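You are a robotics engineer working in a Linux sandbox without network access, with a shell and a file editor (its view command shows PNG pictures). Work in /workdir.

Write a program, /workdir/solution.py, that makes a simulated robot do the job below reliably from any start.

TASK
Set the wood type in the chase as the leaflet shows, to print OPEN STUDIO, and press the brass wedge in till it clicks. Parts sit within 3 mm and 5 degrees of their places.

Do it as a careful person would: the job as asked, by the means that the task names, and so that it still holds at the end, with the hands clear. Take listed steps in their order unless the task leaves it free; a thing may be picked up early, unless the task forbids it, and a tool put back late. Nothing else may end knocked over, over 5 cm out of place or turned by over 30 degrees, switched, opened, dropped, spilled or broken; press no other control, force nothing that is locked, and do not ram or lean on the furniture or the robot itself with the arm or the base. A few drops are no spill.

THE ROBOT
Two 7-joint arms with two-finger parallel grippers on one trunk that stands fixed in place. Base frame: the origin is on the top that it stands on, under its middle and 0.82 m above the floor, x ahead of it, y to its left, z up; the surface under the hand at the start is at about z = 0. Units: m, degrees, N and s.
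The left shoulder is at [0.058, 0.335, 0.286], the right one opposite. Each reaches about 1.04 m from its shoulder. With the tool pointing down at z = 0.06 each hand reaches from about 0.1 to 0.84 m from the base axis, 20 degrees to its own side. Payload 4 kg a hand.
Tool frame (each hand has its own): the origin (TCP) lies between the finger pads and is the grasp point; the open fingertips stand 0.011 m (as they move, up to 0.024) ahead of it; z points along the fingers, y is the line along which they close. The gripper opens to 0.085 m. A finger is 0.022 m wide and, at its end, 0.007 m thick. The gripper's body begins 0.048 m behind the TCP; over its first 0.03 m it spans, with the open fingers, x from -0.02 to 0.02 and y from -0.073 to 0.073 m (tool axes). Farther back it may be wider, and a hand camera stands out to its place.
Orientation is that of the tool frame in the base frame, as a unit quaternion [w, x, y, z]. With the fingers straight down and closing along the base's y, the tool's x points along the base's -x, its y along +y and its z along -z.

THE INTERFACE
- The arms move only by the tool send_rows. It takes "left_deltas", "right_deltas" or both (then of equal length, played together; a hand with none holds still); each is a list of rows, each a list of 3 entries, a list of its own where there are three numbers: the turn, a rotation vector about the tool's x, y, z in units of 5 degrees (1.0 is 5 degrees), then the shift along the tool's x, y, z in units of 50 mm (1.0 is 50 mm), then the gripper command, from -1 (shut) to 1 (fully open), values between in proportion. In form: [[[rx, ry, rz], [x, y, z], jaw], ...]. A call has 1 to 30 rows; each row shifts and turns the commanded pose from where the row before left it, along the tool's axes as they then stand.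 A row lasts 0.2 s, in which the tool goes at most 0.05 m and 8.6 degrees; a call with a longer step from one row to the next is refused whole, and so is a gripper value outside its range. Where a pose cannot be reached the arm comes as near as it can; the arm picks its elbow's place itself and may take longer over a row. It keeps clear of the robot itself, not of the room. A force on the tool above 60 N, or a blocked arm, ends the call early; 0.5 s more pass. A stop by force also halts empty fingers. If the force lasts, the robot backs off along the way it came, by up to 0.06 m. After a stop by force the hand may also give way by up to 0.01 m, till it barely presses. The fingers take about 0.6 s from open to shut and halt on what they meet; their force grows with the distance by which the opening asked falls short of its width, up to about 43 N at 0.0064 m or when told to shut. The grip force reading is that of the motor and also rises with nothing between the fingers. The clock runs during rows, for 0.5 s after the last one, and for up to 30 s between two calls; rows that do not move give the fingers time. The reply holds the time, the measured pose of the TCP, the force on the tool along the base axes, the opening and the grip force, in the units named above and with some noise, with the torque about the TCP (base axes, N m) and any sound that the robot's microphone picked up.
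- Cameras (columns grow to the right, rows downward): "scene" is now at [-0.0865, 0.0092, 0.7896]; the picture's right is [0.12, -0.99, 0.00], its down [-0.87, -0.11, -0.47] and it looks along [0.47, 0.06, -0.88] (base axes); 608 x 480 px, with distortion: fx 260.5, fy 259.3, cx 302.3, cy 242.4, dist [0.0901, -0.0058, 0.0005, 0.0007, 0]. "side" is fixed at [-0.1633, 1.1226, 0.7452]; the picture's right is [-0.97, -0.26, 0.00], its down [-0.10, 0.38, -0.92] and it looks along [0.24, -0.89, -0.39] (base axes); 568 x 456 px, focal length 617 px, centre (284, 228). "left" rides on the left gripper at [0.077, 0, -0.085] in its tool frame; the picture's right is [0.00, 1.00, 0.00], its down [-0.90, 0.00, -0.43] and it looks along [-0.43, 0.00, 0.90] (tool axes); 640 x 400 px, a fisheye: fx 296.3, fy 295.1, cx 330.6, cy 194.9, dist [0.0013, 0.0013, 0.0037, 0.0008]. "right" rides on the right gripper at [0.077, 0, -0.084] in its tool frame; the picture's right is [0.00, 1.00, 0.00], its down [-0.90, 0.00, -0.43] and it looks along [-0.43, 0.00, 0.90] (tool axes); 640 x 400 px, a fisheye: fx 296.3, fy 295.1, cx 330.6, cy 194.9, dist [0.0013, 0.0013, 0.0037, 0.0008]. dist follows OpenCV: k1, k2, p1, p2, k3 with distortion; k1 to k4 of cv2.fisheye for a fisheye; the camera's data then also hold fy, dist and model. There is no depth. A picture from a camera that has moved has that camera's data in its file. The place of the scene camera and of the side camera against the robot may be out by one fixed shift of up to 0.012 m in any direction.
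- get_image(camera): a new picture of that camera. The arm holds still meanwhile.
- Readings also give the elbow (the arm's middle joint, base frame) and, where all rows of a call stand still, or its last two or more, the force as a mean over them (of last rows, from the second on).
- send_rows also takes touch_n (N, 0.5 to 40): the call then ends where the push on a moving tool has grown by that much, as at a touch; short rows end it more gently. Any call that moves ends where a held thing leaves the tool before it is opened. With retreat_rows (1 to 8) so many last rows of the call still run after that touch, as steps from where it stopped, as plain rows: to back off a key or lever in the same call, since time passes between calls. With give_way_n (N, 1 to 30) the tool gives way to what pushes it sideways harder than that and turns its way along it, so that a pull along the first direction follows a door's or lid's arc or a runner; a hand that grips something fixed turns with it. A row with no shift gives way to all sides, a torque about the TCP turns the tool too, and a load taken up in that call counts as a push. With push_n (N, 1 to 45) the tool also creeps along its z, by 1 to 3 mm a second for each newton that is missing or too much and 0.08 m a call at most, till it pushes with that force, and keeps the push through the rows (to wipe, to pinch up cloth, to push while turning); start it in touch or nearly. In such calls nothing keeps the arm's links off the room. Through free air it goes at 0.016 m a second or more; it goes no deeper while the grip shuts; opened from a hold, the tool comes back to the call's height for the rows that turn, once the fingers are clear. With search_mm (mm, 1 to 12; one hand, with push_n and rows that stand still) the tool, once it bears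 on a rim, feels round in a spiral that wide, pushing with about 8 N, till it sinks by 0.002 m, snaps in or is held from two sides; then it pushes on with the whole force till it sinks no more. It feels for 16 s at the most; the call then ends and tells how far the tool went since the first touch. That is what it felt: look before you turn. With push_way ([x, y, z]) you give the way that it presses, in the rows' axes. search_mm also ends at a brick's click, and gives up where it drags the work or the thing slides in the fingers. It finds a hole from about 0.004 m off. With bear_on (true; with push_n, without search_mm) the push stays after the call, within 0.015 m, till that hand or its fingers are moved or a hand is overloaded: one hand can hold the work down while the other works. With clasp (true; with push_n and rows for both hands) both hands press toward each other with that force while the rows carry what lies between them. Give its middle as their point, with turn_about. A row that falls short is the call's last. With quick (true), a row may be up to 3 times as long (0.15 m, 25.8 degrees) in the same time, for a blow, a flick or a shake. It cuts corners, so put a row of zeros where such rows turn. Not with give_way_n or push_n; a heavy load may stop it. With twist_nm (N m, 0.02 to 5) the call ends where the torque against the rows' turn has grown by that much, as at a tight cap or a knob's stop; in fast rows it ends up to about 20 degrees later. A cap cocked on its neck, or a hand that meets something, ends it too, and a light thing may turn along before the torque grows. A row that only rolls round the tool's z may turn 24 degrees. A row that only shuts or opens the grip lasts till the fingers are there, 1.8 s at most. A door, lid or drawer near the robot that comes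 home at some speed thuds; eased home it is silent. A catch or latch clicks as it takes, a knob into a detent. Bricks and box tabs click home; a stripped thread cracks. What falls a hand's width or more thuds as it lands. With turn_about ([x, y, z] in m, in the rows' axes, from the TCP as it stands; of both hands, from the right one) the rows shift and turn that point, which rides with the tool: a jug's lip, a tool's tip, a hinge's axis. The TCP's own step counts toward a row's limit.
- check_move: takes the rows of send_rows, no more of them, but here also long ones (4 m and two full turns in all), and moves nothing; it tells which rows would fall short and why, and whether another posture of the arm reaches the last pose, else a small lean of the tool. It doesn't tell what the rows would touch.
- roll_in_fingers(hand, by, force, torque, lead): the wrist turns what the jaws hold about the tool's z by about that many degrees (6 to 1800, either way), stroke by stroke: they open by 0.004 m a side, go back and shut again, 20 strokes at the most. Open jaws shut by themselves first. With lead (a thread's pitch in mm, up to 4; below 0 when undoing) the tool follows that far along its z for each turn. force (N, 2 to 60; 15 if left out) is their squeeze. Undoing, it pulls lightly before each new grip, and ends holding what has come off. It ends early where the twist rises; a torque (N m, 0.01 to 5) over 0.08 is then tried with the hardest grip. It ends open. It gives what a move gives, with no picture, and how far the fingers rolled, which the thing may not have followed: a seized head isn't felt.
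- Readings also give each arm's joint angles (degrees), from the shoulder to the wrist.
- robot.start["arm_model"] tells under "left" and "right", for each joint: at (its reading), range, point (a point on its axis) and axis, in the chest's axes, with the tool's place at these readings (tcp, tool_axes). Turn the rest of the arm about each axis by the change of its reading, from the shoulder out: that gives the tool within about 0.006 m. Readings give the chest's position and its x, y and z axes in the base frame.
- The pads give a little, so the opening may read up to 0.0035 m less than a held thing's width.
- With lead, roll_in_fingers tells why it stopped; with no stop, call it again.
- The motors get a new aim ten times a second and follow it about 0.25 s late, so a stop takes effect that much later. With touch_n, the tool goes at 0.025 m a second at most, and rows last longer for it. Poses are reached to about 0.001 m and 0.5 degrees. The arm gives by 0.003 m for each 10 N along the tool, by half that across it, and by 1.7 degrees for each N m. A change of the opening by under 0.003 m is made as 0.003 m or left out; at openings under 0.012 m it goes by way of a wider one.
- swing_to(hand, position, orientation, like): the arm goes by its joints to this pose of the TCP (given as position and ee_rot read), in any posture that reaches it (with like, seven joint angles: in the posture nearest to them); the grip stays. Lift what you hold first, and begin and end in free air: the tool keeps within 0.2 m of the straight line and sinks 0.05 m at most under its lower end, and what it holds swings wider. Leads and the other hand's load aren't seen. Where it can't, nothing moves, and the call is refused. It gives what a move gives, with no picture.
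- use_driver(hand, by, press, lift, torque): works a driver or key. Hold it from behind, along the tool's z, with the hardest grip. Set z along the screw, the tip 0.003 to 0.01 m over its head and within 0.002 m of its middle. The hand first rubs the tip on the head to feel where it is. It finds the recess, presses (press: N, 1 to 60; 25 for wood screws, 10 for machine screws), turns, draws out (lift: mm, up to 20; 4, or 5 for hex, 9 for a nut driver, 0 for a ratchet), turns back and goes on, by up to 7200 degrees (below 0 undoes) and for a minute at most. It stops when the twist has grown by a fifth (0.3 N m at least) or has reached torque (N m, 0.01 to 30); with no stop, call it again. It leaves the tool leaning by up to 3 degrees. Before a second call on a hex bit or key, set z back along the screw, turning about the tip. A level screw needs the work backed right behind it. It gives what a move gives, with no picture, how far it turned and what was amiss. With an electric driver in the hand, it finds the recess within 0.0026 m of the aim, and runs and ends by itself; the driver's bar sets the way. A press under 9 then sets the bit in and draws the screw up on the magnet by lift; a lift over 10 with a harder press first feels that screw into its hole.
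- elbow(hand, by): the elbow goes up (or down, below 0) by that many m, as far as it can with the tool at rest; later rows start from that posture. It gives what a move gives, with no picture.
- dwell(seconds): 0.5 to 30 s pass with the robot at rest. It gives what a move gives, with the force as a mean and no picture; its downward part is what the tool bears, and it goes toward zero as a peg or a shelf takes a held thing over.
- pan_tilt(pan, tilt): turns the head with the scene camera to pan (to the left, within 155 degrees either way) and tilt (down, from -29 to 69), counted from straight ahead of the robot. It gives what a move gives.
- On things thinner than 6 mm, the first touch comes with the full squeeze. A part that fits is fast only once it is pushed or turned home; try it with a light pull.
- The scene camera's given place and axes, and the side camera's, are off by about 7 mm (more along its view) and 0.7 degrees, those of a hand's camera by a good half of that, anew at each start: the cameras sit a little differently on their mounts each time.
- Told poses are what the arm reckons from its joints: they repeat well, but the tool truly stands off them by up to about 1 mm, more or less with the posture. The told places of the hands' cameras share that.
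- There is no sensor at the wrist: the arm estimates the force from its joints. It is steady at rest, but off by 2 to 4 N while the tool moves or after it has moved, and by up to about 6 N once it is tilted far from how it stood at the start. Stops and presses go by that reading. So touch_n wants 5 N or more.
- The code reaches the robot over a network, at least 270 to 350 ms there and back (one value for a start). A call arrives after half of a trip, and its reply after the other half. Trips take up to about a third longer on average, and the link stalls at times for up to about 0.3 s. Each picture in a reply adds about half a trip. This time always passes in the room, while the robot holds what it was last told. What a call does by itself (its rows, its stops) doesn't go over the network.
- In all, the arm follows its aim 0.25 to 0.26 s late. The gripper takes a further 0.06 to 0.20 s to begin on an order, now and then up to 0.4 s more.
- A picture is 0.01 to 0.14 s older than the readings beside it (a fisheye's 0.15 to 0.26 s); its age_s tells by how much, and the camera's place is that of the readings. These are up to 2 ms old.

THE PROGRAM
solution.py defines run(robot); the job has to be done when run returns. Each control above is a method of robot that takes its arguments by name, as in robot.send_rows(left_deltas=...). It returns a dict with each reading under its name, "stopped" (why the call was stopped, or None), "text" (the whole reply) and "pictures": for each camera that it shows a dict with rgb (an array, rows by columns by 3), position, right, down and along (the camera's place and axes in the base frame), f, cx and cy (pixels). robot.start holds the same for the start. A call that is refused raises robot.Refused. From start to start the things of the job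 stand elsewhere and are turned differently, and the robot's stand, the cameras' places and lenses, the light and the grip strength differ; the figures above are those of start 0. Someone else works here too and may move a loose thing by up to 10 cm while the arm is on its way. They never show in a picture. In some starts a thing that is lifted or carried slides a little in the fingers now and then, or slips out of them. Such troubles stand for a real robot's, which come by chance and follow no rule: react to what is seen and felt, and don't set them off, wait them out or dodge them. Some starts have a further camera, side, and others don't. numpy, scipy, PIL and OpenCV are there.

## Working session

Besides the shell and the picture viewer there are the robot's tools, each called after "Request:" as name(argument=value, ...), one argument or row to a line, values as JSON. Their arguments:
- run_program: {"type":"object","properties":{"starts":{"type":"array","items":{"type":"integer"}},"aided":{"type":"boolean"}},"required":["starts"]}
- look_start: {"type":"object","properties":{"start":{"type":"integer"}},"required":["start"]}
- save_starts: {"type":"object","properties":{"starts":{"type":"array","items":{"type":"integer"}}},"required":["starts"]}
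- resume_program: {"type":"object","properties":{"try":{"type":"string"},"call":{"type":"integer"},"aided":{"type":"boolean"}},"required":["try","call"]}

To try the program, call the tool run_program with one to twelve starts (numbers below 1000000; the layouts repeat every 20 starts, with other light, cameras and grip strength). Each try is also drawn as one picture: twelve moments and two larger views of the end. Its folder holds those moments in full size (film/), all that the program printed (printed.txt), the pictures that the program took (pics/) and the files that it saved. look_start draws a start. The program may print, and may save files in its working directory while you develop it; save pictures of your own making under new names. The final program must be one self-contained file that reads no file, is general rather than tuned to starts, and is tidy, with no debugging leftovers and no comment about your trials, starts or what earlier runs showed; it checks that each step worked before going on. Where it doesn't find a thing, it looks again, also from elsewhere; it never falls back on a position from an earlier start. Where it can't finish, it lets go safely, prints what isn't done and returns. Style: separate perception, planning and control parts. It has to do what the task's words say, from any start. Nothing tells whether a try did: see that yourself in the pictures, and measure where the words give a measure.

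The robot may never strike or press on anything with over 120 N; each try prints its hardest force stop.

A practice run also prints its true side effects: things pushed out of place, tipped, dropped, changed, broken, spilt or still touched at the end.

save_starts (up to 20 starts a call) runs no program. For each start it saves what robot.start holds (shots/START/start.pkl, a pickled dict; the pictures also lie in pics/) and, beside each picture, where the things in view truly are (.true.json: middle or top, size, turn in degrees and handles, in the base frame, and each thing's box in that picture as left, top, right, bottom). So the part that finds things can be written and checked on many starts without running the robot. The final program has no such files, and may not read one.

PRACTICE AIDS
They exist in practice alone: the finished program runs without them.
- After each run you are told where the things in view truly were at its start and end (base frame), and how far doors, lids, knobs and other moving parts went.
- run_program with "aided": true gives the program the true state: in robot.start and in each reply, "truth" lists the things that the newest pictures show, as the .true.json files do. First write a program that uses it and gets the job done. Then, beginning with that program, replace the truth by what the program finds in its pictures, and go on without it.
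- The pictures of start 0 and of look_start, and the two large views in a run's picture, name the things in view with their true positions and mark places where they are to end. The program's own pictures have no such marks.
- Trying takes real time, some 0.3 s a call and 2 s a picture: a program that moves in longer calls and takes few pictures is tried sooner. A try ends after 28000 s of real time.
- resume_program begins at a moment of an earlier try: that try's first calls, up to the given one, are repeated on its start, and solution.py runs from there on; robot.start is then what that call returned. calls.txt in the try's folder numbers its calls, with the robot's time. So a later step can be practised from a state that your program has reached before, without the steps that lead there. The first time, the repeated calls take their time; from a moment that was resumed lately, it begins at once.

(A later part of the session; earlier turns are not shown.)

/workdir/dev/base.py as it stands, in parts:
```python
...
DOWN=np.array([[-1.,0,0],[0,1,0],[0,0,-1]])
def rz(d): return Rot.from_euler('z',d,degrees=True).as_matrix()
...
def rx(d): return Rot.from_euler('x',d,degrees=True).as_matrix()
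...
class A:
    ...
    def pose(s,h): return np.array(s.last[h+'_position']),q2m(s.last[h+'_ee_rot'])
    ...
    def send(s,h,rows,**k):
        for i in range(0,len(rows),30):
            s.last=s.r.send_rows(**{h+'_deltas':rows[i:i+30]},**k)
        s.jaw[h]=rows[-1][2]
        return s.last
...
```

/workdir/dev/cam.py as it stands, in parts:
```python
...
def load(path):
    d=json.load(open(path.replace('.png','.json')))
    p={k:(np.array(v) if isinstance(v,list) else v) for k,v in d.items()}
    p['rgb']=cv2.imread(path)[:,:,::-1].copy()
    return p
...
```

```bash
cd /workdir; cat runs/003*/printed.txt | cut -c1-420; ls runs/003*/pics/*.png
```

```text
right t 1.5 to [ 0.33 -0.2   0.25] err [-0.7 -0.5  0.4] [ 0.  -0.2  0. ] F [0.5, -0.3, -0.2] w 0.0853 0.0 stop None []
left t 3.1 to [0.35 0.3  0.25] err [-0.5  0.  -0.7] [ 0.  -0.2  0. ] F [-0.3, 1.1, 0.3] w 0.0853 0.1 stop None []
[("left joints allow a turn about the tool's z of", [0.0, -340.0])]
left 90 [0.21, -0.27, 0.06] {'stopped': None, 'left hand would fall short': 'row 2, 3 (row 2: the arm would meet the other arm; short by 0.157 m and 0.0 degrees; another posture of the arm reaches the last pose)', 'pictures': {}}
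left 90 [0.2, 0.42, 0.06] {'stopped': None, 'left hand would fall short': 'row 3 (row 3: joint 4 at its end (1 is at the shoulder); short by 0.086 m and 0.0 degrees; no clear posture reaches the last pose from here; it does with the tool turned by [-15.0, 0.0, 0.0] degrees about the base axes)', 'pictures': {}}
left 90 [0.29, 0, 0.06] {'stopped': None, 'every row is in reach': '', 'pictures': {}}
left -90 [0.21, -0.27, 0.06] {'stopped': None, 'left hand would fall short': 'row 2, 3 (row 2: the arm would meet the other arm; short by 0.157 m and 0.0 degrees; another posture of the arm reaches the last pose)', 'pictures': {}}
left -90 [0.2, 0.42, 0.06] {'stopped': None, 'left hand would fall short': "row 2, 3 (row 2: the arm would meet the robot's body; short by 0.054 m and 0.0 degrees; no clear posture reaches the last pose from here; it does with the tool turned by [0.0, 15.0, 0.0] degrees about the base axes)", 'pictures': {}}
left -90 [0.29, 0, 0.06] {'stopped': None, 'every row is in reach': '', 'pictures': {}}
[("left joints allow a turn about the tool's z of", [0.0, -340.0])]
right 90 [0.21, -0.27, 0.06] {'stopped': None, 'right hand would fall short': 'row 3 (row 3: joint 4 at its end (1 is at the shoulder); short by 0.089 m and 0.0 degrees; no clear posture reaches the last pose from here; it does with the tool turned by [-11.0, 11.0, 0.0] degrees about the base axes)', 'pictures': {}}
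right 90 [0.2, 0.42, 0.06] {'stopped': None, 'right hand would fall short': 'row 2, 3 (row 2: the arm would meet the other arm; short by 0.137 m and 0.0 degrees; no clear posture reaches the last pose from here; it does with the tool turned by [30.0, 0.0, 0.0] degrees about the base axes)', 'pictures': {}}
right 90 [0.29, 0, 0.06] {'stopped': None, 'every row is in reach': '', 'pictures': {}}
right -90 [0.21, -0.27, 0.06] {'stopped': None, 'right hand would fall short': 'row 3 (row 3: joint 4 at its end (1 is at the shoulder); short by 0.089 m and 0.0 degrees; no clear posture reaches the last pose from here; it does with the tool turned by [0.0, 15.0, 0.0] degrees about the base axes)', 'pictures': {}}
right -90 [0.2, 0.42, 0.06] {'stopped': None, 'right hand would fall short': 'row 2, 3 (row 2: the arm would meet the other arm; short by 0.137 m and 0.0 degrees; no clear posture reaches the last pose from here; it does with the tool turned by [30.0, 0.0, 0.0] degrees about the base axes)', 'pictures': {}}
right -90 [0.29, 0, 0.06] {'stopped': None, 'every row is in reach': '', 'pictures': {}}
every row is in reach
right t 9.5 to [ 0.4  -0.45  0.3 ] err [ 0.6 -0.1  0.1] [ 0.3 -0.1  0. ] F [-0.5, -0.2, -0.7] w 0.0853 0.1 stop None []
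left t 11.6 to [0.35 0.2  0.2 ] err [0.3 0.7 1.4] [0. 0. 0.] F [-0.1, 1.0, -0.2] w 0.0853 0.1 stop None []
left t 13.6 to [ 0.29  -0.013  0.16 ] err [-0.8 -0.4 -1.4] [0.3 0.  0. ] F [1.2, 0.9, 0.5] w 0.0853 0.0 stop None []
left t 16.1 to [ 0.29  -0.013  0.16 ] err [0.1 0.5 0.3] [-0.3 -0.  -0.2] F [-0.3, 0.8, 0.2] w 0.0853 0.0 stop None []
left t 19.2 to [ 0.29  -0.013  0.16 ] err [ 0.2 -0.9  0.2] [-0.4  0.2  0.3] F [-0.4, 0.2, 0.1] w 0.0853 0.0 stop None []
left t 20.9 to [ 0.29  -0.013  0.1  ] err [-0.7  0.5  0.1] [ 0.2  0.  -0.2] F [-0.2, 1.3, 0.4] w 0.0853 0.1 stop None []
left t 22.3 to [ 0.29 -0.03  0.07] err [ 0.   0.  -0.9] [ 0.2  0.1 -0.2] F [0.6, 0.3, -0.7] w 0.0853 0.1 stop None []
left t 24.0 to [ 0.32 -0.06  0.07] err [0.5 0.7 0.6] [0.2 0.1 0.3] F [0.0, 2.1, 0.4] w 0.0853 0.1 stop None []
left t 25.8 to [ 0.25 -0.06  0.07] err [ 0.3 -0.5 -0.2] [-0.2 -0.4 -0. ] F [0.5, 0.3, -1.1] w 0.0853 0.0 stop None []
left t 27.8 to [ 0.29  -0.013  0.066] err [0.1 0.1 0.2] [-0.1  0.2 -0.1] F [0.7, 1.3, 0.8] w 0.0853 0.1 stop None []
left grip 0.085 0.0853 0.1 None
left t 33.2 to [ 0.29  -0.013  0.03 ] err [-0.9  0.2 10.9] [-0.   0.2 -0.1] F [0.1, 0.6, 1.2] w 0.0853 0.0 stop stopped in row 16 (left hand): the force on the tool changed by as much as was asked; the commanded pose now lies on the row's line, as far along as the tool got []
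[ 0.2891 -0.0128  0.0409]
  still [0.2893, -0.0128, 0.041] [0.4, 0.4, 0.7]
left t 35.6 to [ 0.29  -0.013  0.066] err [ 0.6 -0.5  0. ] [-0.1 -0.4 -0. ] F [0.9, 1.4, 0.3] w 0.0853 0.0 stop None []
left grip 0.04 0.0405 0.1 None
left t 40.4 to [ 0.29  -0.013  0.03 ] err [ 0.4 -0.6 22.6] [-0.1 -0.2 -0.1] F [0.3, 1.1, 0.9] w 0.0408 0.5 stop stopped in row 10 (left hand): the force on the tool changed by as much as was asked; the commanded pose now lies on the row's line, as far along as the tool got []
[ 0.2904 -0.0136  0.0526]
  still [0.2904, -0.0136, 0.0526] [0.1, 1.2, 0.5]
left t 42.8 to [ 0.29  -0.013  0.066] err [0.5 0.3 0.1] [-0.2  0.2 -0. ] F [-0.1, 0.6, -0.9] w 0.0405 0.2 stop None []
left grip 0.016 0.0156 0.0 None
left t 46.8 to [ 0.29  -0.013  0.03 ] err [-0.1 -0.1 24.4] [-0.1  0.2 -0.1] F [0.8, 0.2, 0.9] w 0.0156 0.1 stop stopped in row 8 (left hand): the force on the tool changed by as much as was asked; the commanded pose now lies on the row's line, as far along as the tool got []
[ 0.2899 -0.0131  0.0544]
  still [0.29, -0.013, 0.0544] [0.9, 0.1, 0.8]
left t 49.2 to [ 0.29  -0.013  0.066] err [-0.4  0.9 -0.2] [-0.1 -0.4 -0. ] F [0.1, 0.6, -0.8] w 0.0156 0.0 stop None []
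left grip 0.0 0.0 34.5 None
left t 53.6 to [ 0.29  -0.013  0.03 ] err [-0.2 -0.2 24.1] [-0.2 -0.3 -0.1] F [0.0, 0.2, 0.2] w 0.0 34.2 stop stopped in row 9 (left hand): the force on the tool changed by as much as was asked; the commanded pose now lies on the row's line, as far along as the tool got []
[ 0.2898 -0.0132  0.0541]
  still [0.2898, -0.0131, 0.0541] [-0.2, 0.2, 0.0]
clock: 55.0
left_position: [0.2898, -0.0131, 0.0541]
left_ee_rot: [0.003, 0.708, 0.707, 0.001]
left_wrist_force: [-0.2, 0.2, 0.0]
left_mean force: [-0.09, 0.21, -0.02]
left_moment: [-0.03, -0.19, -0.01]
left_grip_width: 0.0
left_finger_force: 34.1
left_joint angles: [18.4, 54.1, -61.7, 110.9, 60.4, 55.5, 159.4]
left_elbow: [0.3831, 0.232, 0.5369]
right_position: [0.4005, -0.4502, 0.3]
right_ee_rot: [0.0, 0.0, 1.0, 0.0]
right_wrist_force: [-0.4, -0.3, -1.1]
right_mean force: [-0.49, -0.19, -1.05]
right_moment: [-0.18, -0.09, 0.06]
right_grip_width: 0.0853
right_finger_force: 0.0
right_joint angles: [-73.3, 22.4, -74.0, 97.4, 22.1, 77.1, 175.4]
right_elbow: [0.0951, -0.481, 0.6769]
left joints allow a turn about the tool's z of: [20.0, -360.0]
chest position: [0.0, -0.0001, 0.2858]
chest axes: [[1.0, 0.0, 0.0], [0.0, 1.0, 0.0], [0.0, 0.0, 1.0]]
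head pan, tilt: [7.1, 61.8]
left t 56.0 to [ 0.29  -0.013  0.058] err [ 0.4  0.1 -0.5] [ 0.4  0.2 -0.2] F [0.3, 0.1, -0.4] w 0.0 34.6 stop None []
left t 57.0 to [ 0.29  -0.013  0.058] err [-0.5 -0.4  0.2] [-0.2  0.2  0.5] F [1.1, 0.6, 0.0] w 0.0 34.4 stop None []
left t 58.3 to [ 0.332 -0.013  0.058] err [0.3 0.5 0. ] [-0.1 -0.2 -0.2] F [0.8, 0.3, 0.6] w 0.0 34.2 stop None []
left t 60.9 to [ 0.36  -0.013  0.058] err [-17.5   0.    1. ] [ 0.6  0.2 -0.4] F [0.8, 0.6, -0.7] w 0.0 34.3 stop stopped in row 9 (left hand): the force on the tool changed by as much as was asked; the commanded pose now lies on the row's line, as far along as the tool got []
  still [0.3423, -0.0131, 0.059] [0.7, 0.3, -0.4]
left t 63.5 to [ 0.29  -0.013  0.058] err [ 0.1  0.2 -0.2] [ 0.2  0.  -0. ] F [1.2, 0.6, -0.7] w 0.0 34.3 stop None []
left t 64.7 to [ 0.248 -0.013  0.058] err [-0.7 -0.3  0.1] [ 0.1  0.1 -0. ] F [0.4, 0.5, -0.4] w 0.0 34.7 stop None []
left t 68.3 to [ 0.22  -0.013  0.058] err [9.5 0.  1.1] [-0.4 -0.6  0.2] F [-0.3, -0.6, 0.1] w 0.0 34.6 stop stopped in row 14 (left hand): the force on the tool changed by as much as was asked; the commanded pose now lies on the row's line, as far along as the tool got []
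  still [0.2296, -0.0131, 0.0583] [1.3, -0.3, 2.8]
left t 70.8 to [ 0.29  -0.013  0.058] err [ 0.2  0.  -1.3] [ 0.2  0.  -0.2] F [-0.2, 1.1, -1.7] w 0.0 34.9 stop None []
left t 72.0 to [0.29  0.041 0.058] err [-0.5 -0.1  1. ] [ 0.  -0.3 -0.2] F [-0.8, 1.0, 0.2] w 0.0 35.2 stop None []
left t 75.9 to [0.29  0.077 0.058] err [ -0.4 -15.3  -0.1] [-0.2  0.3 -0. ] F [0.1, 0.9, 0.3] w 0.0 34.8 stop stopped in row 15 (left hand): the force on the tool changed by as much as was asked; the commanded pose now lies on the row's line, as far along as the tool got []
  still [0.2897, 0.0616, 0.0581] [0.1, 0.9, 0.3]
left t 78.5 to [ 0.29  -0.013  0.058] err [-0.3  0.  -1.1] [ 0.4  0.1 -0. ] F [0.5, 0.3, -1.0] w 0.0 34.5 stop None []
left t 79.7 to [ 0.29  -0.067  0.058] err [0.6 0.  0.8] [-0.2 -0.1 -0. ] F [-0.4, 0.9, -0.5] w 0.0 34.5 stop None []
left t 83.0 to [ 0.29  -0.103  0.058] err [ 0.9 20.   0.2] [ 0.2 -0.1 -0.1] F [0.0, 0.8, 0.5] w 0.0 34.1 stop stopped in row 13 (left hand): the force on the tool changed by as much as was asked; the commanded pose now lies on the row's line, as far along as the tool got []
  still [0.291, -0.0828, 0.0585] [-0.1, 1.0, 0.2]
left t 85.6 to [ 0.29  -0.013  0.058] err [-1.   0.4  0.4] [ 0.1 -0.2  0.4] F [-0.2, 0.7, -0.6] w 0.0 35.0 stop None []
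left t 87.0 to [ 0.29  -0.013  0.12 ] err [-0.1 -0.7 -0.1] [-0.2 -0.  -0. ] F [0.0, 0.6, -0.2] w 0.0847 0.0 stop None []
left t 89.3 to [ 0.25 -0.15  0.12] err [1.  0.2 0.5] [-0.   0.2 -0. ] F [0.1, 0.5, -0.8] w 0.0847 0.0 stop None []
left t 90.7 to [ 0.22 -0.24  0.1 ] err [-0.5  0.5 -1.2] [ 0.3  0.3 -0. ] F [0.0, 0.9, -1.0] w 0.0847 0.1 stop None []
left t 93.1 to [ 0.215 -0.2    0.075] err [ 0.  -0.3  0.1] [ 0.2 -0.2 -0. ] F [0.7, 1.0, -1.1] w 0.0847 0.0 stop None []
left t 95.3 to [ 0.215 -0.16   0.075] err [ 0.2 -0.3 -0.4] [-0.1 -0.1 -0.1] F [0.4, 2.7, -1.5] w 0.0847 0.0 stop None []
left t 97.6 to [ 0.25 -0.15  0.15] err [-0.4  0.4  0. ] [-0.4  0.2 -0.2] F [0.0, 0.8, -0.6] w 0.0847 0.1 stop None []
runs/003_start0/pics/000_left.png
runs/003_start0/pics/000_right.png
runs/003_start0/pics/000_scene.png
runs/003_start0/pics/000_side.png
runs/003_start0/pics/020_left.png
runs/003_start0/pics/022_left.png
runs/003_start0/pics/025_left.png
runs/003_start0/pics/027_left.png
runs/003_start0/pics/029_left.png
runs/003_start0/pics/031_left.png
runs/003_start0/pics/034_left.png
runs/003_start0/pics/037_left.png
runs/003_start0/pics/043_left.png
runs/003_start0/pics/049_left.png
runs/003_start0/pics/055_left.png
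runs/003_start0/pics/085_left.png
runs/003_start0/pics/087_left.png
runs/003_start0/pics/090_left.png
```

```bash
cd /workdir; python3 -c "
import cv2,numpy as np
d='runs/003_start0/pics/'
def L(n): return cv2.resize(cv2.imread(d+n)[::-1,::-1],None,fx=1.4,fy=1.4,interpolation=cv2.INTER_CUBIC)
cv2.imwrite('pics/a.png',np.vstack([np.hstack([L('031_left.png'),L('043_left.png')]),np.hstack([L('087_left.png'),L('090_left.png')])]))
im=cv2.imread('runs/002_start0/pics/010_right.png')[::-1,::-1]
im2=cv2.imread('runs/002_start0/pics/006_right.png')[::-1,::-1]
g=lambda x:(255*(x/255.)**0.6).astype('uint8')
cv2.imwrite('pics/b.png',np.hstack([cv2.resize(g(im[240:400,100:300]),None,fx=4,fy=4,interpolation=cv2.INTER_CUBIC),cv2.resize(g(im2[240:400,20:220]),None,fx=4,fy=4,interpolation=cv2.INTER_CUBIC)]))
"
```

```text
(no output)
```

View /workdir/pics/a.png

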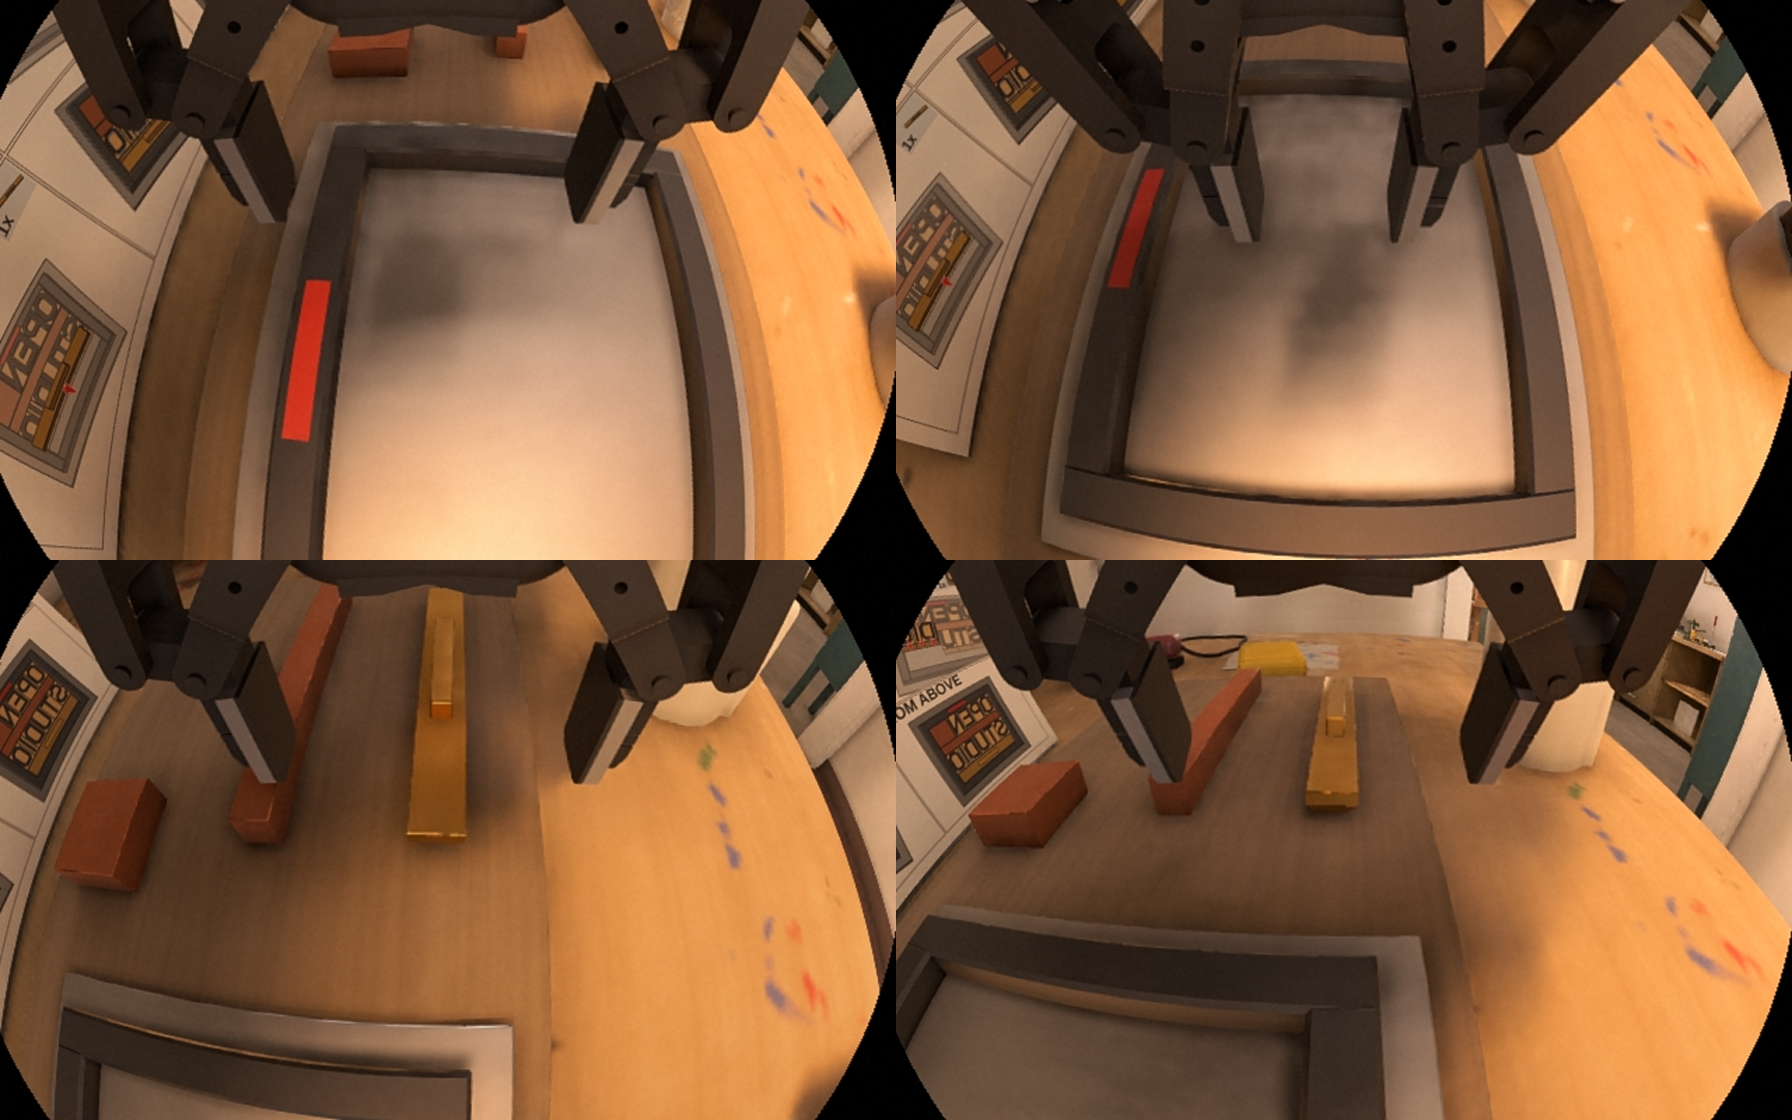

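View /workdir/pics/b.png

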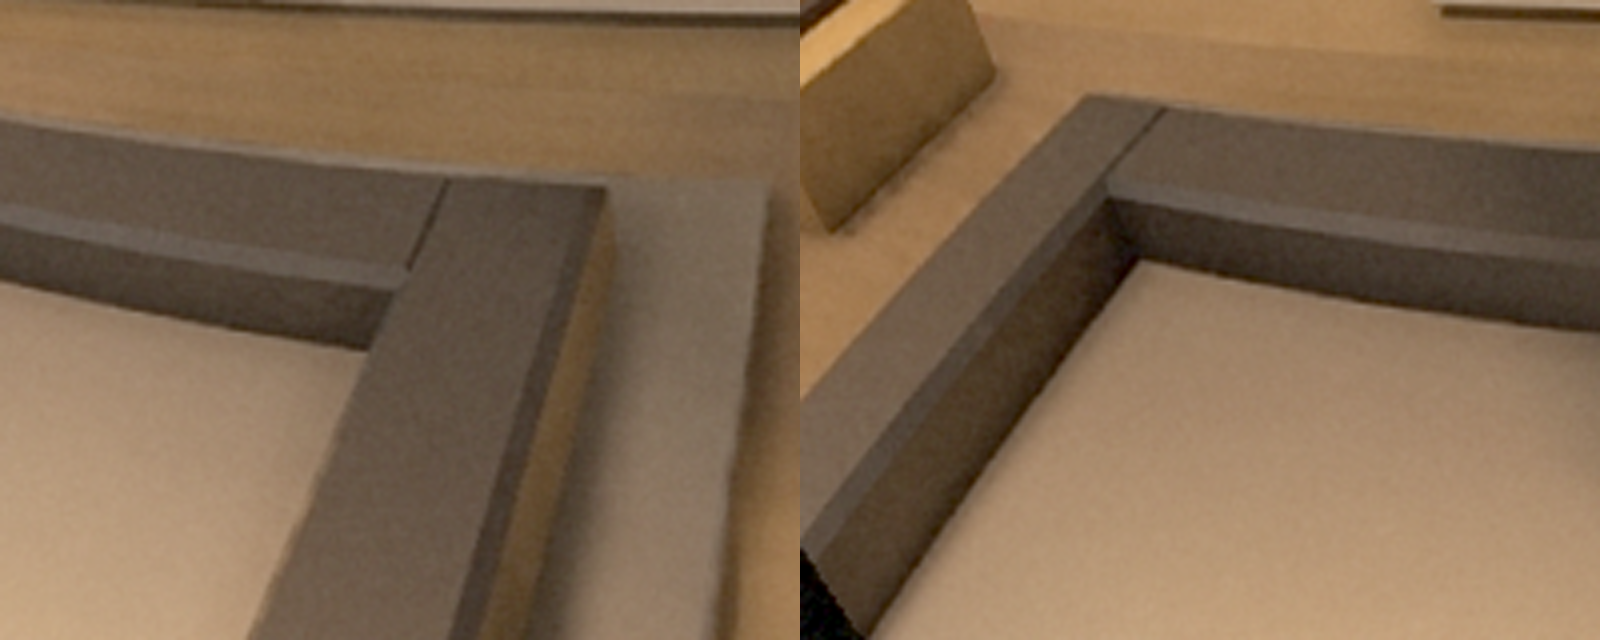

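```bash
cd /workdir; cat > dev/e3.py <<'E'
def run(robot):
    a=A(robot)
    import builtins
    log=[]
    def P(tag):
        p,R=a.pose('right'); print(tag,np.round(p*1000,1),np.round(Rot.from_matrix(R@R0.T).as_rotvec(degrees=True),2),a.last['clock'],a.last['right_wrist_force'])
    R0=rz(-92)@DOWN
    a.go('right',[0.33,-0.15,0.28],DOWN)
    a.go('left',[0.38,0.55,0.33],DOWN)
    a.go('right',[0.29,-0.013,0.2],R0)
    P('start')
    z=[[0,0,0],[0,0,0],1.]
    for i in range(2): a.send('right',[z]); P('still')
    for d in (0.0001,0.0003,0.001,0.003,0.01):
        for s in (1,1,-1,-1):
            a.send('right',[[[0,0,0],[0,0,s*d/0.05],1.]]); P(f'dz {s*d}')
    for i in range(3):
        a.send('right',[[[0,0,0],[0,0,0.1],1.],[[0,0,0],[0,0,-0.1],1.],z,z]); P('updown')
    for j in (0.2,0.1,1.): a.send('right',[[[0,0,0],[0,0,0],j]]); P('jaw')
    g=a.go
    def go(*x,**k):
        pr=builtins.print; builtins.print=lambda *u,**v:None
        r=g(*x,**k); builtins.print=pr
        e=np.linalg.norm(a.pose(x[0])[0]-x[1])
        if e>0.003: print('short',x[1],e,r['stopped'])
    for p,R in [([0.29,-0.05,0.2],R0),([0.29,-0.05,0.13],R0),([0.29,-0.05,0.09],R0),([0.31,-0.09,0.07],R0),([0.27,-0.0,0.07],R0),([0.29,0.02,0.13],rx(20)@R0),([0.29,-0.08,0.13],rx(-20)@R0),
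                ([0.31,-0.03,0.13],rz(-45)@DOWN),([0.32,-0.013,0.13],DOWN),([0.31,0.0,0.13],rz(30)@DOWN),([0.27,-0.03,0.13],rz(-135)@DOWN),([0.26,-0.013,0.13],rz(-180)@DOWN)]:
        go('right',p,R); robot.get_image(camera='right')
    robot.get_image(camera='right')
    go('right',[0.29,0.05,0.13],R0)
    for x in (0.225,0.298,0.37):
        for y in (0.09,0.155,0.22,0.27):
            go('right',[x,y,0.085],R0); robot.get_image(camera='right')
    go('right',[0.3,0.2,0.2],R0); robot.get_image(camera='right')
    print(a.last['right_joint angles'],a.last['right_elbow'])
    go('right',[0.33,-0.1,0.15],R0)
    for p,R in [([0.353,-0.23,0.09],R0),([0.32,-0.33,0.12],R0),([0.31,-0.25,0.1],R0),([0.31,-0.27,0.1],DOWN),([0.28,-0.19,0.09],DOWN)]:
        go('right',p,R); robot.get_image(camera='right')
    print(a.last['right_joint angles'],a.last['right_elbow'])
E
cat dev/base.py dev/e3.py > solution.py
```

```text
(no output)
```

Request:
run_program(
  starts=[0],
)

```text
start 0: the program ran to its end; ended at 111 s after 94 calls; force stops 0; side effects: none; picture: runs/004_start0/film.png
truly, at the start (base frame, m): type chase middle [0.29, -0.013, 0.034], turned -92.0 degrees; letter o block middle [0.298, 0.207, 0.038], turned -92.0 degrees; letter p block middle [0.375, 0.334, 0.038], turned -92.0 degrees; letter e block middle [0.223, 0.145, 0.038], turned -92.0 degrees; letter n block middle [0.3, 0.272, 0.038], turned -92.0 degrees; letter s block middle [0.231, 0.34, 0.038], turned -92.0 degrees; letter t block middle [0.367, 0.139, 0.038], turned -92.0 degrees; letter u block middle [0.372, 0.269, 0.038], turned -92.0 degrees; letter d block middle [0.228, 0.275, 0.038], turned -92.0 degrees; letter i block middle [0.295, 0.142, 0.038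], turned -92.0 degrees; letter o block middle [0.226, 0.21, 0.038], turned -92.0 degrees; end spacer middle [0.353, -0.19, 0.036], turned -92.0 degrees; spacing strip middle [0.275, -0.272, 0.036], turned -92.0 degrees; locking wedge middle [0.21, -0.27, 0.037], turned -92.0 degrees; type setting leaflet middle [0.52, -0.134, 0.143], turned -91.0 degrees; filbert brush middle [0.648, 0.253, 0.144], turned 126.0 degrees
truly, at the end (base frame, m): type chase middle [0.29, -0.013, 0.034], turned -92.0 degrees; letter o block middle [0.298, 0.207, 0.038], turned -92.0 degrees; letter p block middle [0.375, 0.334, 0.038], turned -92.0 degrees; letter e block middle [0.223, 0.145, 0.038], turned -92.0 degrees; letter n block middle [0.3, 0.272, 0.038], turned -92.0 degrees; letter s block middle [0.231, 0.34, 0.038], turned -92.0 degrees; letter t block middle [0.367, 0.139, 0.038], turned -92.0 degrees; letter u block middle [0.372, 0.269, 0.038], turned -92.0 degrees; letter d block middle [0.228, 0.275, 0.038], turned -92.0 degrees; letter i block middle [0.295, 0.142, 0.038], turned -92.0 degrees; letter o block middle [0.226, 0.21, 0.038], turned -92.0 degrees; end spacer middle [0.353, -0.19, 0.036], turned -92.0 degrees; spacing strip middle [0.275, -0.272, 0.036], turned -92.0 degrees; locking wedge middle [0.21, -0.27, 0.037], turned -92.0 degrees; type board middle [0.29, -0.013, 0.013], turned -92.0 degrees; frame parts board middle [0.334, -0.05, -0.09], turned 0.0 degrees
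.3 to [ 0.33 -0.15  0.28] err [-0.2 -0.5  0.4] [ 0.  -0.5  0. ] F [1.2, 1.2, 0.0] w 0.0853 0.0 stop None []
left t 4.8 to [0.38 0.55 0.33] err [ 0.6 -0.9 -0.7] [0. 0. 0.] F [-0.9, 0.7, 0.3] w 0.0853 0.2 stop None []
right t 8.0 to [ 0.29  -0.013  0.2  ] err [0.4 0.3 1.2] [-0.1  0.2 -0.3] F [0.8, -0.6, -0.8] w 0.0853 0.2 stop None []
start [290.4 -12.7 201.2] [-0.08  0.24 -0.27] 8.0 [0.8, -0.6, -0.8]
still [290.4 -13.2 201.4] [0.   0.16 0.06] 9.0 [0.4, -1.2, -0.7]
still [290.3 -13.2 201.3] [-0.08  0.24  0.06] 9.9 [0.4, -1.2, -0.8]
dz 0.0001 [290.3 -13.2 201.3] [-0.08  0.24  0.06] 10.9 [0.2, -1.3, -0.9]
dz 0.0001 [290.4 -13.2 201.4] [-0.08  0.24  0.06] 11.9 [0.3, -1.3, -0.7]
dz -0.0001 [290.3 -13.2 201.3] [-0.08  0.24  0.06] 12.9 [0.4, -1.4, -0.9]
dz -0.0001 [290.4 -13.2 201.4] [-0.08  0.24  0.06] 13.9 [0.1, -1.1, -0.8]
dz 0.0003 [290.3 -13.2 201.4] [0.   0.16 0.06] 14.9 [0.2, -1.3, -0.8]
dz 0.0003 [290.5 -13.2 200. ] [-0.08  0.24  0.06] 15.9 [0.9, -0.9, -1.1]
dz -0.0003 [290.6 -13.1 200.1] [0.   0.16 0.06] 16.9 [1.0, -0.9, -1.1]
dz -0.0003 [290.4 -13.1 201.2] [0.   0.16 0.06] 17.9 [0.8, 0.4, -1.2]
dz 0.001 [290.3 -13.1 200.2] [-0.08  0.24  0.06] 18.9 [1.1, -0.8, -1.8]
dz 0.001 [290.2 -13.1 198.9] [-0.08  0.24  0.06] 19.9 [0.6, -0.9, -2.5]
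dz -0.001 [290.3 -13.1 200.2] [0.   0.16 0.06] 20.9 [1.1, -0.9, -3.7]
dz -0.001 [290.6 -13.  201. ] [0.   0.16 0.06] 21.9 [1.1, -1.6, -3.3]
dz 0.003 [290.  -13.3 197.7] [-0.08  0.24  0.06] 22.9 [1.2, 0.6, -1.1]
dz 0.003 [290.3 -13.1 194.7] [-0.08  0.24  0.06] 23.9 [1.2, 2.0, -1.7]
dz -0.003 [290.6 -13.1 198.4] [0.   0.16 0.06] 24.9 [-0.2, 1.5, -0.5]
dz -0.003 [290.5 -13.1 201.3] [0.   0.16 0.06] 25.9 [-0.6, 0.8, -0.1]
dz 0.01 [290.4 -13.  190.2] [-0.08  0.24  0.06] 26.9 [-0.7, 0.7, -1.7]
dz 0.01 [290.5 -13.3 181. ] [-0.08  0.24  0.06] 28.0 [0.1, 1.6, -2.2]
dz -0.01 [290.2 -13.5 191.3] [0.   0.16 0.06] 29.0 [-0.2, 1.1, -2.3]
dz -0.01 [290.1 -13.6 200.6] [0.   0.16 0.06] 30.0 [0.4, -0.3, 0.9]
updown [290.  -12.8 201. ] [0.   0.16 0.06] 31.6 [1.3, -1.4, 0.9]
updown [289.9 -12.9 200.8] [0.   0.16 0.06] 33.2 [1.7, 0.0, 0.2]
updown [289.7 -13.3 200.6] [0.   0.16 0.06] 34.8 [-0.1, -0.5, -1.8]
jaw [289.6 -13.3 200.5] [-0.08  0.24  0.06] 36.2 [0.0, -0.7, -1.9]
jaw [289.6 -13.3 200.5] [-0.08  0.24  0.06] 37.4 [-0.1, -0.6, -1.8]
jaw [289.6 -13.3 200.5] [-0.08  0.24  0.06] 38.8 [0.0, -0.5, -2.0]
[54.7, 43.9, -22.7, 64.3, 16.1, 74.5, 12.5] [0.2319, -0.097, 0.5908]
[-3.4, 25.4, -46.2, 136.3, 37.5, 31.1, 107.0] [0.2359, -0.3478, 0.6679]
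```

```bash
cd /workdir; head -c 900 runs/004*/printed.txt | cut -c1-200; ls runs/004*/pics/*.png | xargs -n1 basename | tr '\n' ' '
```

```text
right t 1.3 to [ 0.33 -0.15  0.28] err [-0.2 -0.5  0.4] [ 0.  -0.5  0. ] F [1.2, 1.2, 0.0] w 0.0853 0.0 stop None []
left t 4.8 to [0.38 0.55 0.33] err [ 0.6 -0.9 -0.7] [0. 0. 0.] F [-0.9, 0.7, 0.3] w 0.0853 0.2 stop None []
right t 8.0 to [ 0.29  -0.013  0.2  ] err [0.4 0.3 1.2] [-0.1  0.2 -0.3] F [0.8, -0.6, -0.8] w 0.0853 0.2 stop None []
start [290.4 -12.7 201.2] [-0.08  0.24 -0.27] 8.0 [0.8, -0.6, -0.8]
still [290.4 -13.2 201.4] [0.   0.16 0.06] 9.0 [0.4, -1.2, -0.7]
still [290.3 -13.2 201.3] [-0.08  0.24  0.06] 9.9 [0.4, -1.2, -0.8]
dz 0.0001 [290.3 -13.2 201.3] [-0.08  0.24  0.06] 10.9 [0.2, -1.3, -0.9]
dz 0.0001 [290.4 -13.2 201.4] [-0.08  0.24  0.06] 11.9 [0.3, -1.3, -0.7]
dz -0.0001 [290.3 -13.2 201.3] [-0.08  0.24  0.06] 12.9 [0.4, -1.4, -0.9]
dz -0.0001 [290.4 -13.2 201.4] [-0.08  0.24  0.06] 13.9 [0.1, -1.1, -0.8]
dz 0.0003 [290.3 -13.2 201.4] [0.   0.16 0.06] 14.9 [0.2, -1.
000_left.png 000_right.png 000_scene.png 000_side.png 039_right.png 041_right.png 044_right.png 046_right.png 048_right.png 051_right.png 053_right.png 056_right.png 058_right.png 060_right.png 063_right.png 065_right.png 066_right.png 070_right.png 072_right.png 074_right.png 077_right.png 079_right.png 082_right.png 084_right.png 086_right.png 089_right.png 091_right.png 093_right.png 096_right.png 098_right.png 102_right.png 104_right.png 107_right.png 109_right.png 112_right.png 
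```

```bash
cd /workdir; cat > dev/geom.py <<'E'
import sys; sys.path.insert(0,'/workdir/dev')
import numpy as np, cv2, json, glob
from scipy.spatial.transform import Rotation
from scipy.spatial import ConvexHull
from scipy.optimize import least_squares
from cam import load
def pose(p=(0,0,0),R=None):
    T=np.eye(4); T[:3,3]=p
    if R is not None: T[:3,:3]=R
    return T
def nudge(v): return pose(v[:3],Rotation.from_rotvec(v[3:]).as_matrix())
def flat(x,y,z,yaw): return nudge([x,y,z,0,0,yaw])
def apply(T,X): return np.asarray(X)@T[:3,:3].T+T[:3,3]
class View:
    def __init__(s,p,fix=np.eye(4)):
        s.p=p; s.rgb=p['rgb'].astype(np.float32)
        R=Rotation.from_matrix(np.stack([p['right'],p['down'],p['along']],1)).as_matrix()
        s.told=pose(p['position'],R); s.T=s.told@fix
    def proj(s,X,T=None):
        T=s.T if T is None else T; p=s.p
        c=(X-T[:3,3])@T[:3,:3]; x,y,z=c[...,0],c[...,1],c[...,2]
        r=np.hypot(x,y)+1e-12; t=np.arctan2(r,z); k=p['dist']; t2=t*t
        g=t*(1+t2*(k[0]+t2*(k[1]+t2*(k[2]+t2*k[3]))))/r
        return np.stack([p['cx']+p['f']*x*g,p['cy']+p['fy']*y*g],-1)
    def ortho(s,T,w,h,res):
        u=(np.arange(int(round(w/res)))+.5)*res-w/2; v=h/2-(np.arange(int(round(h/res)))+.5)*res
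        X=T[:3,3]+u[None,:,None]*T[:3,0]+v[:,None,None]*T[:3,1]
        m=s.proj(X).astype(np.float32)
        return cv2.remap(s.p['rgb'],m[...,0],m[...,1],cv2.INTER_CUBIC)
def rect(hx,hy,z,cx=0,cy=0): return np.array([[cx-hx,cy-hy,z],[cx+hx,cy-hy,z],[cx+hx,cy+hy,z],[cx-hx,cy+hy,z]])
def draw(v,segs,T,sc=3,col=(0,255,0),im=None):
    if im is None: im=cv2.resize((255*(v.rgb/255)**0.7).astype('uint8'),None,fx=sc,fy=sc,interpolation=cv2.INTER_CUBIC)
    for a,b in segs:
        t=np.linspace(0,1,24)[:,None]
        for q in (v.proj(apply(T,a+(b-a)*t))+.5)*sc-.5: cv2.circle(im,tuple(np.round(q*16).astype(int)),8,col,-1,shift=4)
    return im
def ring(r): return [(r[i],r[(i+1)%len(r)]) for i in range(len(r))]
E
cat > dev/cal1.py <<'E'
from geom import *
import pickle
d='/workdir/runs/004_start0/pics/'
names='039 041 044 046 048 051 053 056 058 060 063 065'.split()
V=[View(load(d+n+'_right.png')) for n in names]
# geometry: floor half sizes, floor z, plate half sizes, red half sizes, red y, red z, chamfer-foot z, outer half sizes
g0=np.array([83,59,3,113,89,25,4.5,67,15.3,13.5,99,75.,13.5])*1e-3
def segs(g):
    S=[]
    for k,(a,b) in enumerate(ring(rect(g[0],g[1],g[2]))): S.append((a,b,'floor',k))
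    for k,(a,b) in enumerate(ring(rect(g[3],g[4],g[2]))): S.append((a,b,'plate',k))
    for k,(a,b) in enumerate(ring(rect(g[5],g[6],g[8],0,g[7]))): S.append((a,b,'red',k))
    for k,(a,b) in enumerate(ring(rect(g[0],g[1],g[9]))): S.append((a,b,'lip',k))
    for k,(a,b) in enumerate(ring(rect(g[10],g[11],g[12]))): S.append((a,b,'out',k))
    return S
NRM=np.array([[0,-1,0],[1,0,0],[0,1,0],[-1,0,0.]])
def unpack(x): return nudge(x[:6]),flat(*x[6:10]),x[10:]
x=np.r_[np.zeros(6),0.29,-0.013,0.026,np.radians(-92),g0]
def sample(x,reach):
    fix,T,g=unpack(x); S=segs(g); out=[]
    for vi,v in enumerate(V):
        v.T=v.told@fix; c=apply(np.linalg.inv(T),v.T[:3,3])
        for si,(a,b,kind,k) in enumerate(S):
            n=NRM[k]; dist=(c-a)@n; h=c[2]-a[2]; sl=dist/h
            if kind=='floor' and sl>-0.15: continue
            if kind=='lip' and not 0.1<sl<0.9: continue
            if kind=='out' and not -0.9<sl<-0.1: continue
            if kind=='plate' and sl<-0.8: continue
            m=int(np.linalg.norm(b-a)/0.002); t=np.linspace(0.12,0.88,m)
            X=apply(T,a+(b-a)*t[:,None]); q=v.proj(X)
            tg=v.proj(X+T[:3,:3]@(b-a)*0.01)-q; tg/=np.linalg.norm(tg,axis=1)[:,None]
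            nn=np.c_[-tg[:,1],tg[:,0]]; o=v.proj(X+T[:3,:3]@n*0.001)-q; nn*=np.sign((o*nn).sum(1))[:,None]
            s=np.arange(-reach-1,reach+1.01,0.5)
            G=q[:,None,None]+s[None,:,None,None]*nn[:,None,None]+np.arange(-2,3)[None,None,:,None]*tg[:,None,None]
            G=G.reshape(m,-1,2).astype(np.float32)
            I=cv2.remap(v.rgb,G[...,0],G[...,1],cv2.INTER_LINEAR).reshape(m,len(s),5,3).mean(2)
            D=(I[:,3:]-I[:,:-3])/(I.mean(1,keepdims=True)+5); sm=(s[3:]+s[:-3])/2
            w={'floor':[-.33,-.33,-.33],'lip':[-.33,-.33,-.33],'out':[.33,.33,.33],'red':[-1,.3,.3],'plate':[1,0,-1.3]}[kind]
            r=D@np.array(w); j=np.argmax(r[:,1:-1],1)+1; ii=np.arange(m)
            y0,y1,y2=r[ii,j-1],r[ii,j],r[ii,j+1]
            off=sm[j]+0.25*(y0-y2)/np.minimum(y0-2*y1+y2,-1e-6)
            ok=(y1>0.06)&(y1>=y0)&(y1>=y2)&(q[:,0]>20)&(q[:,0]<620)&(q[:,1]>8)&(q[:,1]<390)
            ok&=~((q[:,1]>245)&((np.abs(q[:,0]-330)>95)|(q[:,1]>360)))
            out.append((vi,si,t[ok],(q+nn*off[:,None])[ok],nn[ok]))
    return out
def res(x,sm,per=False):
    fix,T,g=unpack(x); S=segs(g); r=[]
    for vi,si,t,q,nn in sm:
        a,b=S[si][:2]; r.append(((V[vi].proj(apply(T,a+(b-a)*t[:,None]),V[vi].told@fix)-q)*nn).sum(1))
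    return r if per else np.concatenate(r)
if __name__=='__main__':
  x0=x.copy()
  for it,reach in enumerate((14,8,4,2.5,2,2)):
    sm=sample(x,reach)
    sig=np.r_[[.01]*3,[.02]*3,.01,.01,.003,.03,[1e-6 if it<3 else .002]*13]; sig[12]=1e-6
    x=least_squares(lambda x:np.r_[res(x,sm),(x-x0)/sig*.3],x,loss='cauchy',f_scale=reach/4,x_scale=1e-3).x
    r=res(x,sm); print(len(r),np.median(np.abs(r)))
  np.set_printoptions(precision=2,suppress=True,linewidth=150)
  print(x[:3]*1e3,np.degrees(x[3:6]),x[6:9]*1e3,np.degrees(x[9]),x[10:]*1e3)
  pickle.dump(x,open('/workdir/dev/x004.pkl','wb'))
  # per view free camera pose, common geometry
  n=len(V)
  def res2(y,per=False):
      g=y[:13]; S=segs(g); fix,T,_=unpack(x); r=[]
      for vi,si,t,q,nn in sm:
          a,b=S[si][:2]; r.append(((V[vi].proj(apply(T@nudge(y[13+6*vi:19+6*vi]),a+(b-a)*t[:,None]),V[vi].told@fix)-q)*nn).sum(1))
      return r if per else np.concatenate(r)
  y0=np.r_[x[10:],np.zeros(6*n)]; y0[2]=.003; y0[3]=.113
  sig=np.r_[[.002]*13,[.002,.002,.002,.02,.02,.02]*n]; sig[2]=1e-6; sig[3]=1e-6
  y=least_squares(lambda y:np.r_[res2(y),(y-y0)/sig*.3],y0,loss='cauchy',f_scale=.4,x_scale=1e-3,max_nfev=25).x
  print(np.median(np.abs(res2(y))),y[:13]*1e3)
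  print(y[13:].reshape(-1,6)*[1e3,1e3,1e3,57.3,57.3,57.3])
E
cd dev; time python3 cal1.py
```

```text
8761 0.20628178982757867
8645 0.20371922221409275
8627 0.18659922829752992
8594 0.17330698431528713
8556 0.17006769040751757
8584 0.1708831700665911
[-1.39 -2.78  0.25] [-0.17  0.18  0.11] [289.29 -12.21  27.31] -92.11964105184154 [ 83.01  59.11   3.   112.65  88.31  25.17   4.16  67.12  13.64  13.5   99.02  75.    12.34]
0.09272140869672241 [ 83.23  59.29   3.   113.    88.57  25.23   4.16  67.27  13.84  13.5   99.34  75.27  12.32]
[[ 0.29  0.07 -0.65 -0.08 -0.15  0.01]
 [ 0.    0.07 -0.19 -0.09 -0.01  0.  ]
 [-0.18  0.02 -0.46 -0.01  0.02 -0.01]
 [ 0.21 -0.11 -0.46  0.   -0.16  0.04]
 [ 0.37  0.35 -0.2  -0.12  0.01  0.01]
 [ 0.31 -0.36 -0.75 -0.26  0.11  0.  ]
 [ 0.28 -0.09 -0.55 -0.01 -0.07 -0.03]
 [-0.07  0.2  -0.73 -0.21 -0.06 -0.11]
 [ 0.06  0.31 -0.71 -0.13  0.12  0.13]
 [-0.05  0.19 -0.69 -0.04  0.09 -0.07]
 [-0.02  0.16 -0.41 -0.09  0.07  0.11]
 [ 0.04 -0.24 -0.4   0.09  0.01  0.14]]
real	0m15.657s
user	0m23.091s
sys	0m0.240s
```

```bash
cd /workdir/dev; cat > gl.py <<'E'
from geom import *
import pickle
x=pickle.load(open('x004.pkl','rb')); fix=nudge(x[:6]); T=flat(x[6],x[7],x[8]-0.0013,x[9])
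d='/workdir/runs/004_start0/pics/'
names='070 072 074 077 079 082 084 086 089 091 093 096'.split()
V=[View(load(d+n+'_right.png'),fix) for n in names]
L=['EODS','IONR','TLUP']
rows=[]
for i in range(3):
    row=[]
    for j in range(4):
        B=T@flat(-0.155-0.065*j,-0.072+0.072*i,0.023,0)
        im=V[i*4+j].ortho(B,0.04,0.048,0.000125)
        im=(255*np.clip(im/255*1.15,0,1)**0.8).astype('uint8')
        for u in range(0,321,40): 
            for v in range(32,384,40): cv2.circle(im,(u,v),1,(0,255,0),-1)
        row.append(im)
    rows.append(row)
a=sum(rows,[])
cv2.imwrite('../pics/a.png',np.vstack([np.hstack(a[:6]),np.hstack(a[6:])])[:,:,::-1])
E
python3 gl.py
```

```text
(no output)
```

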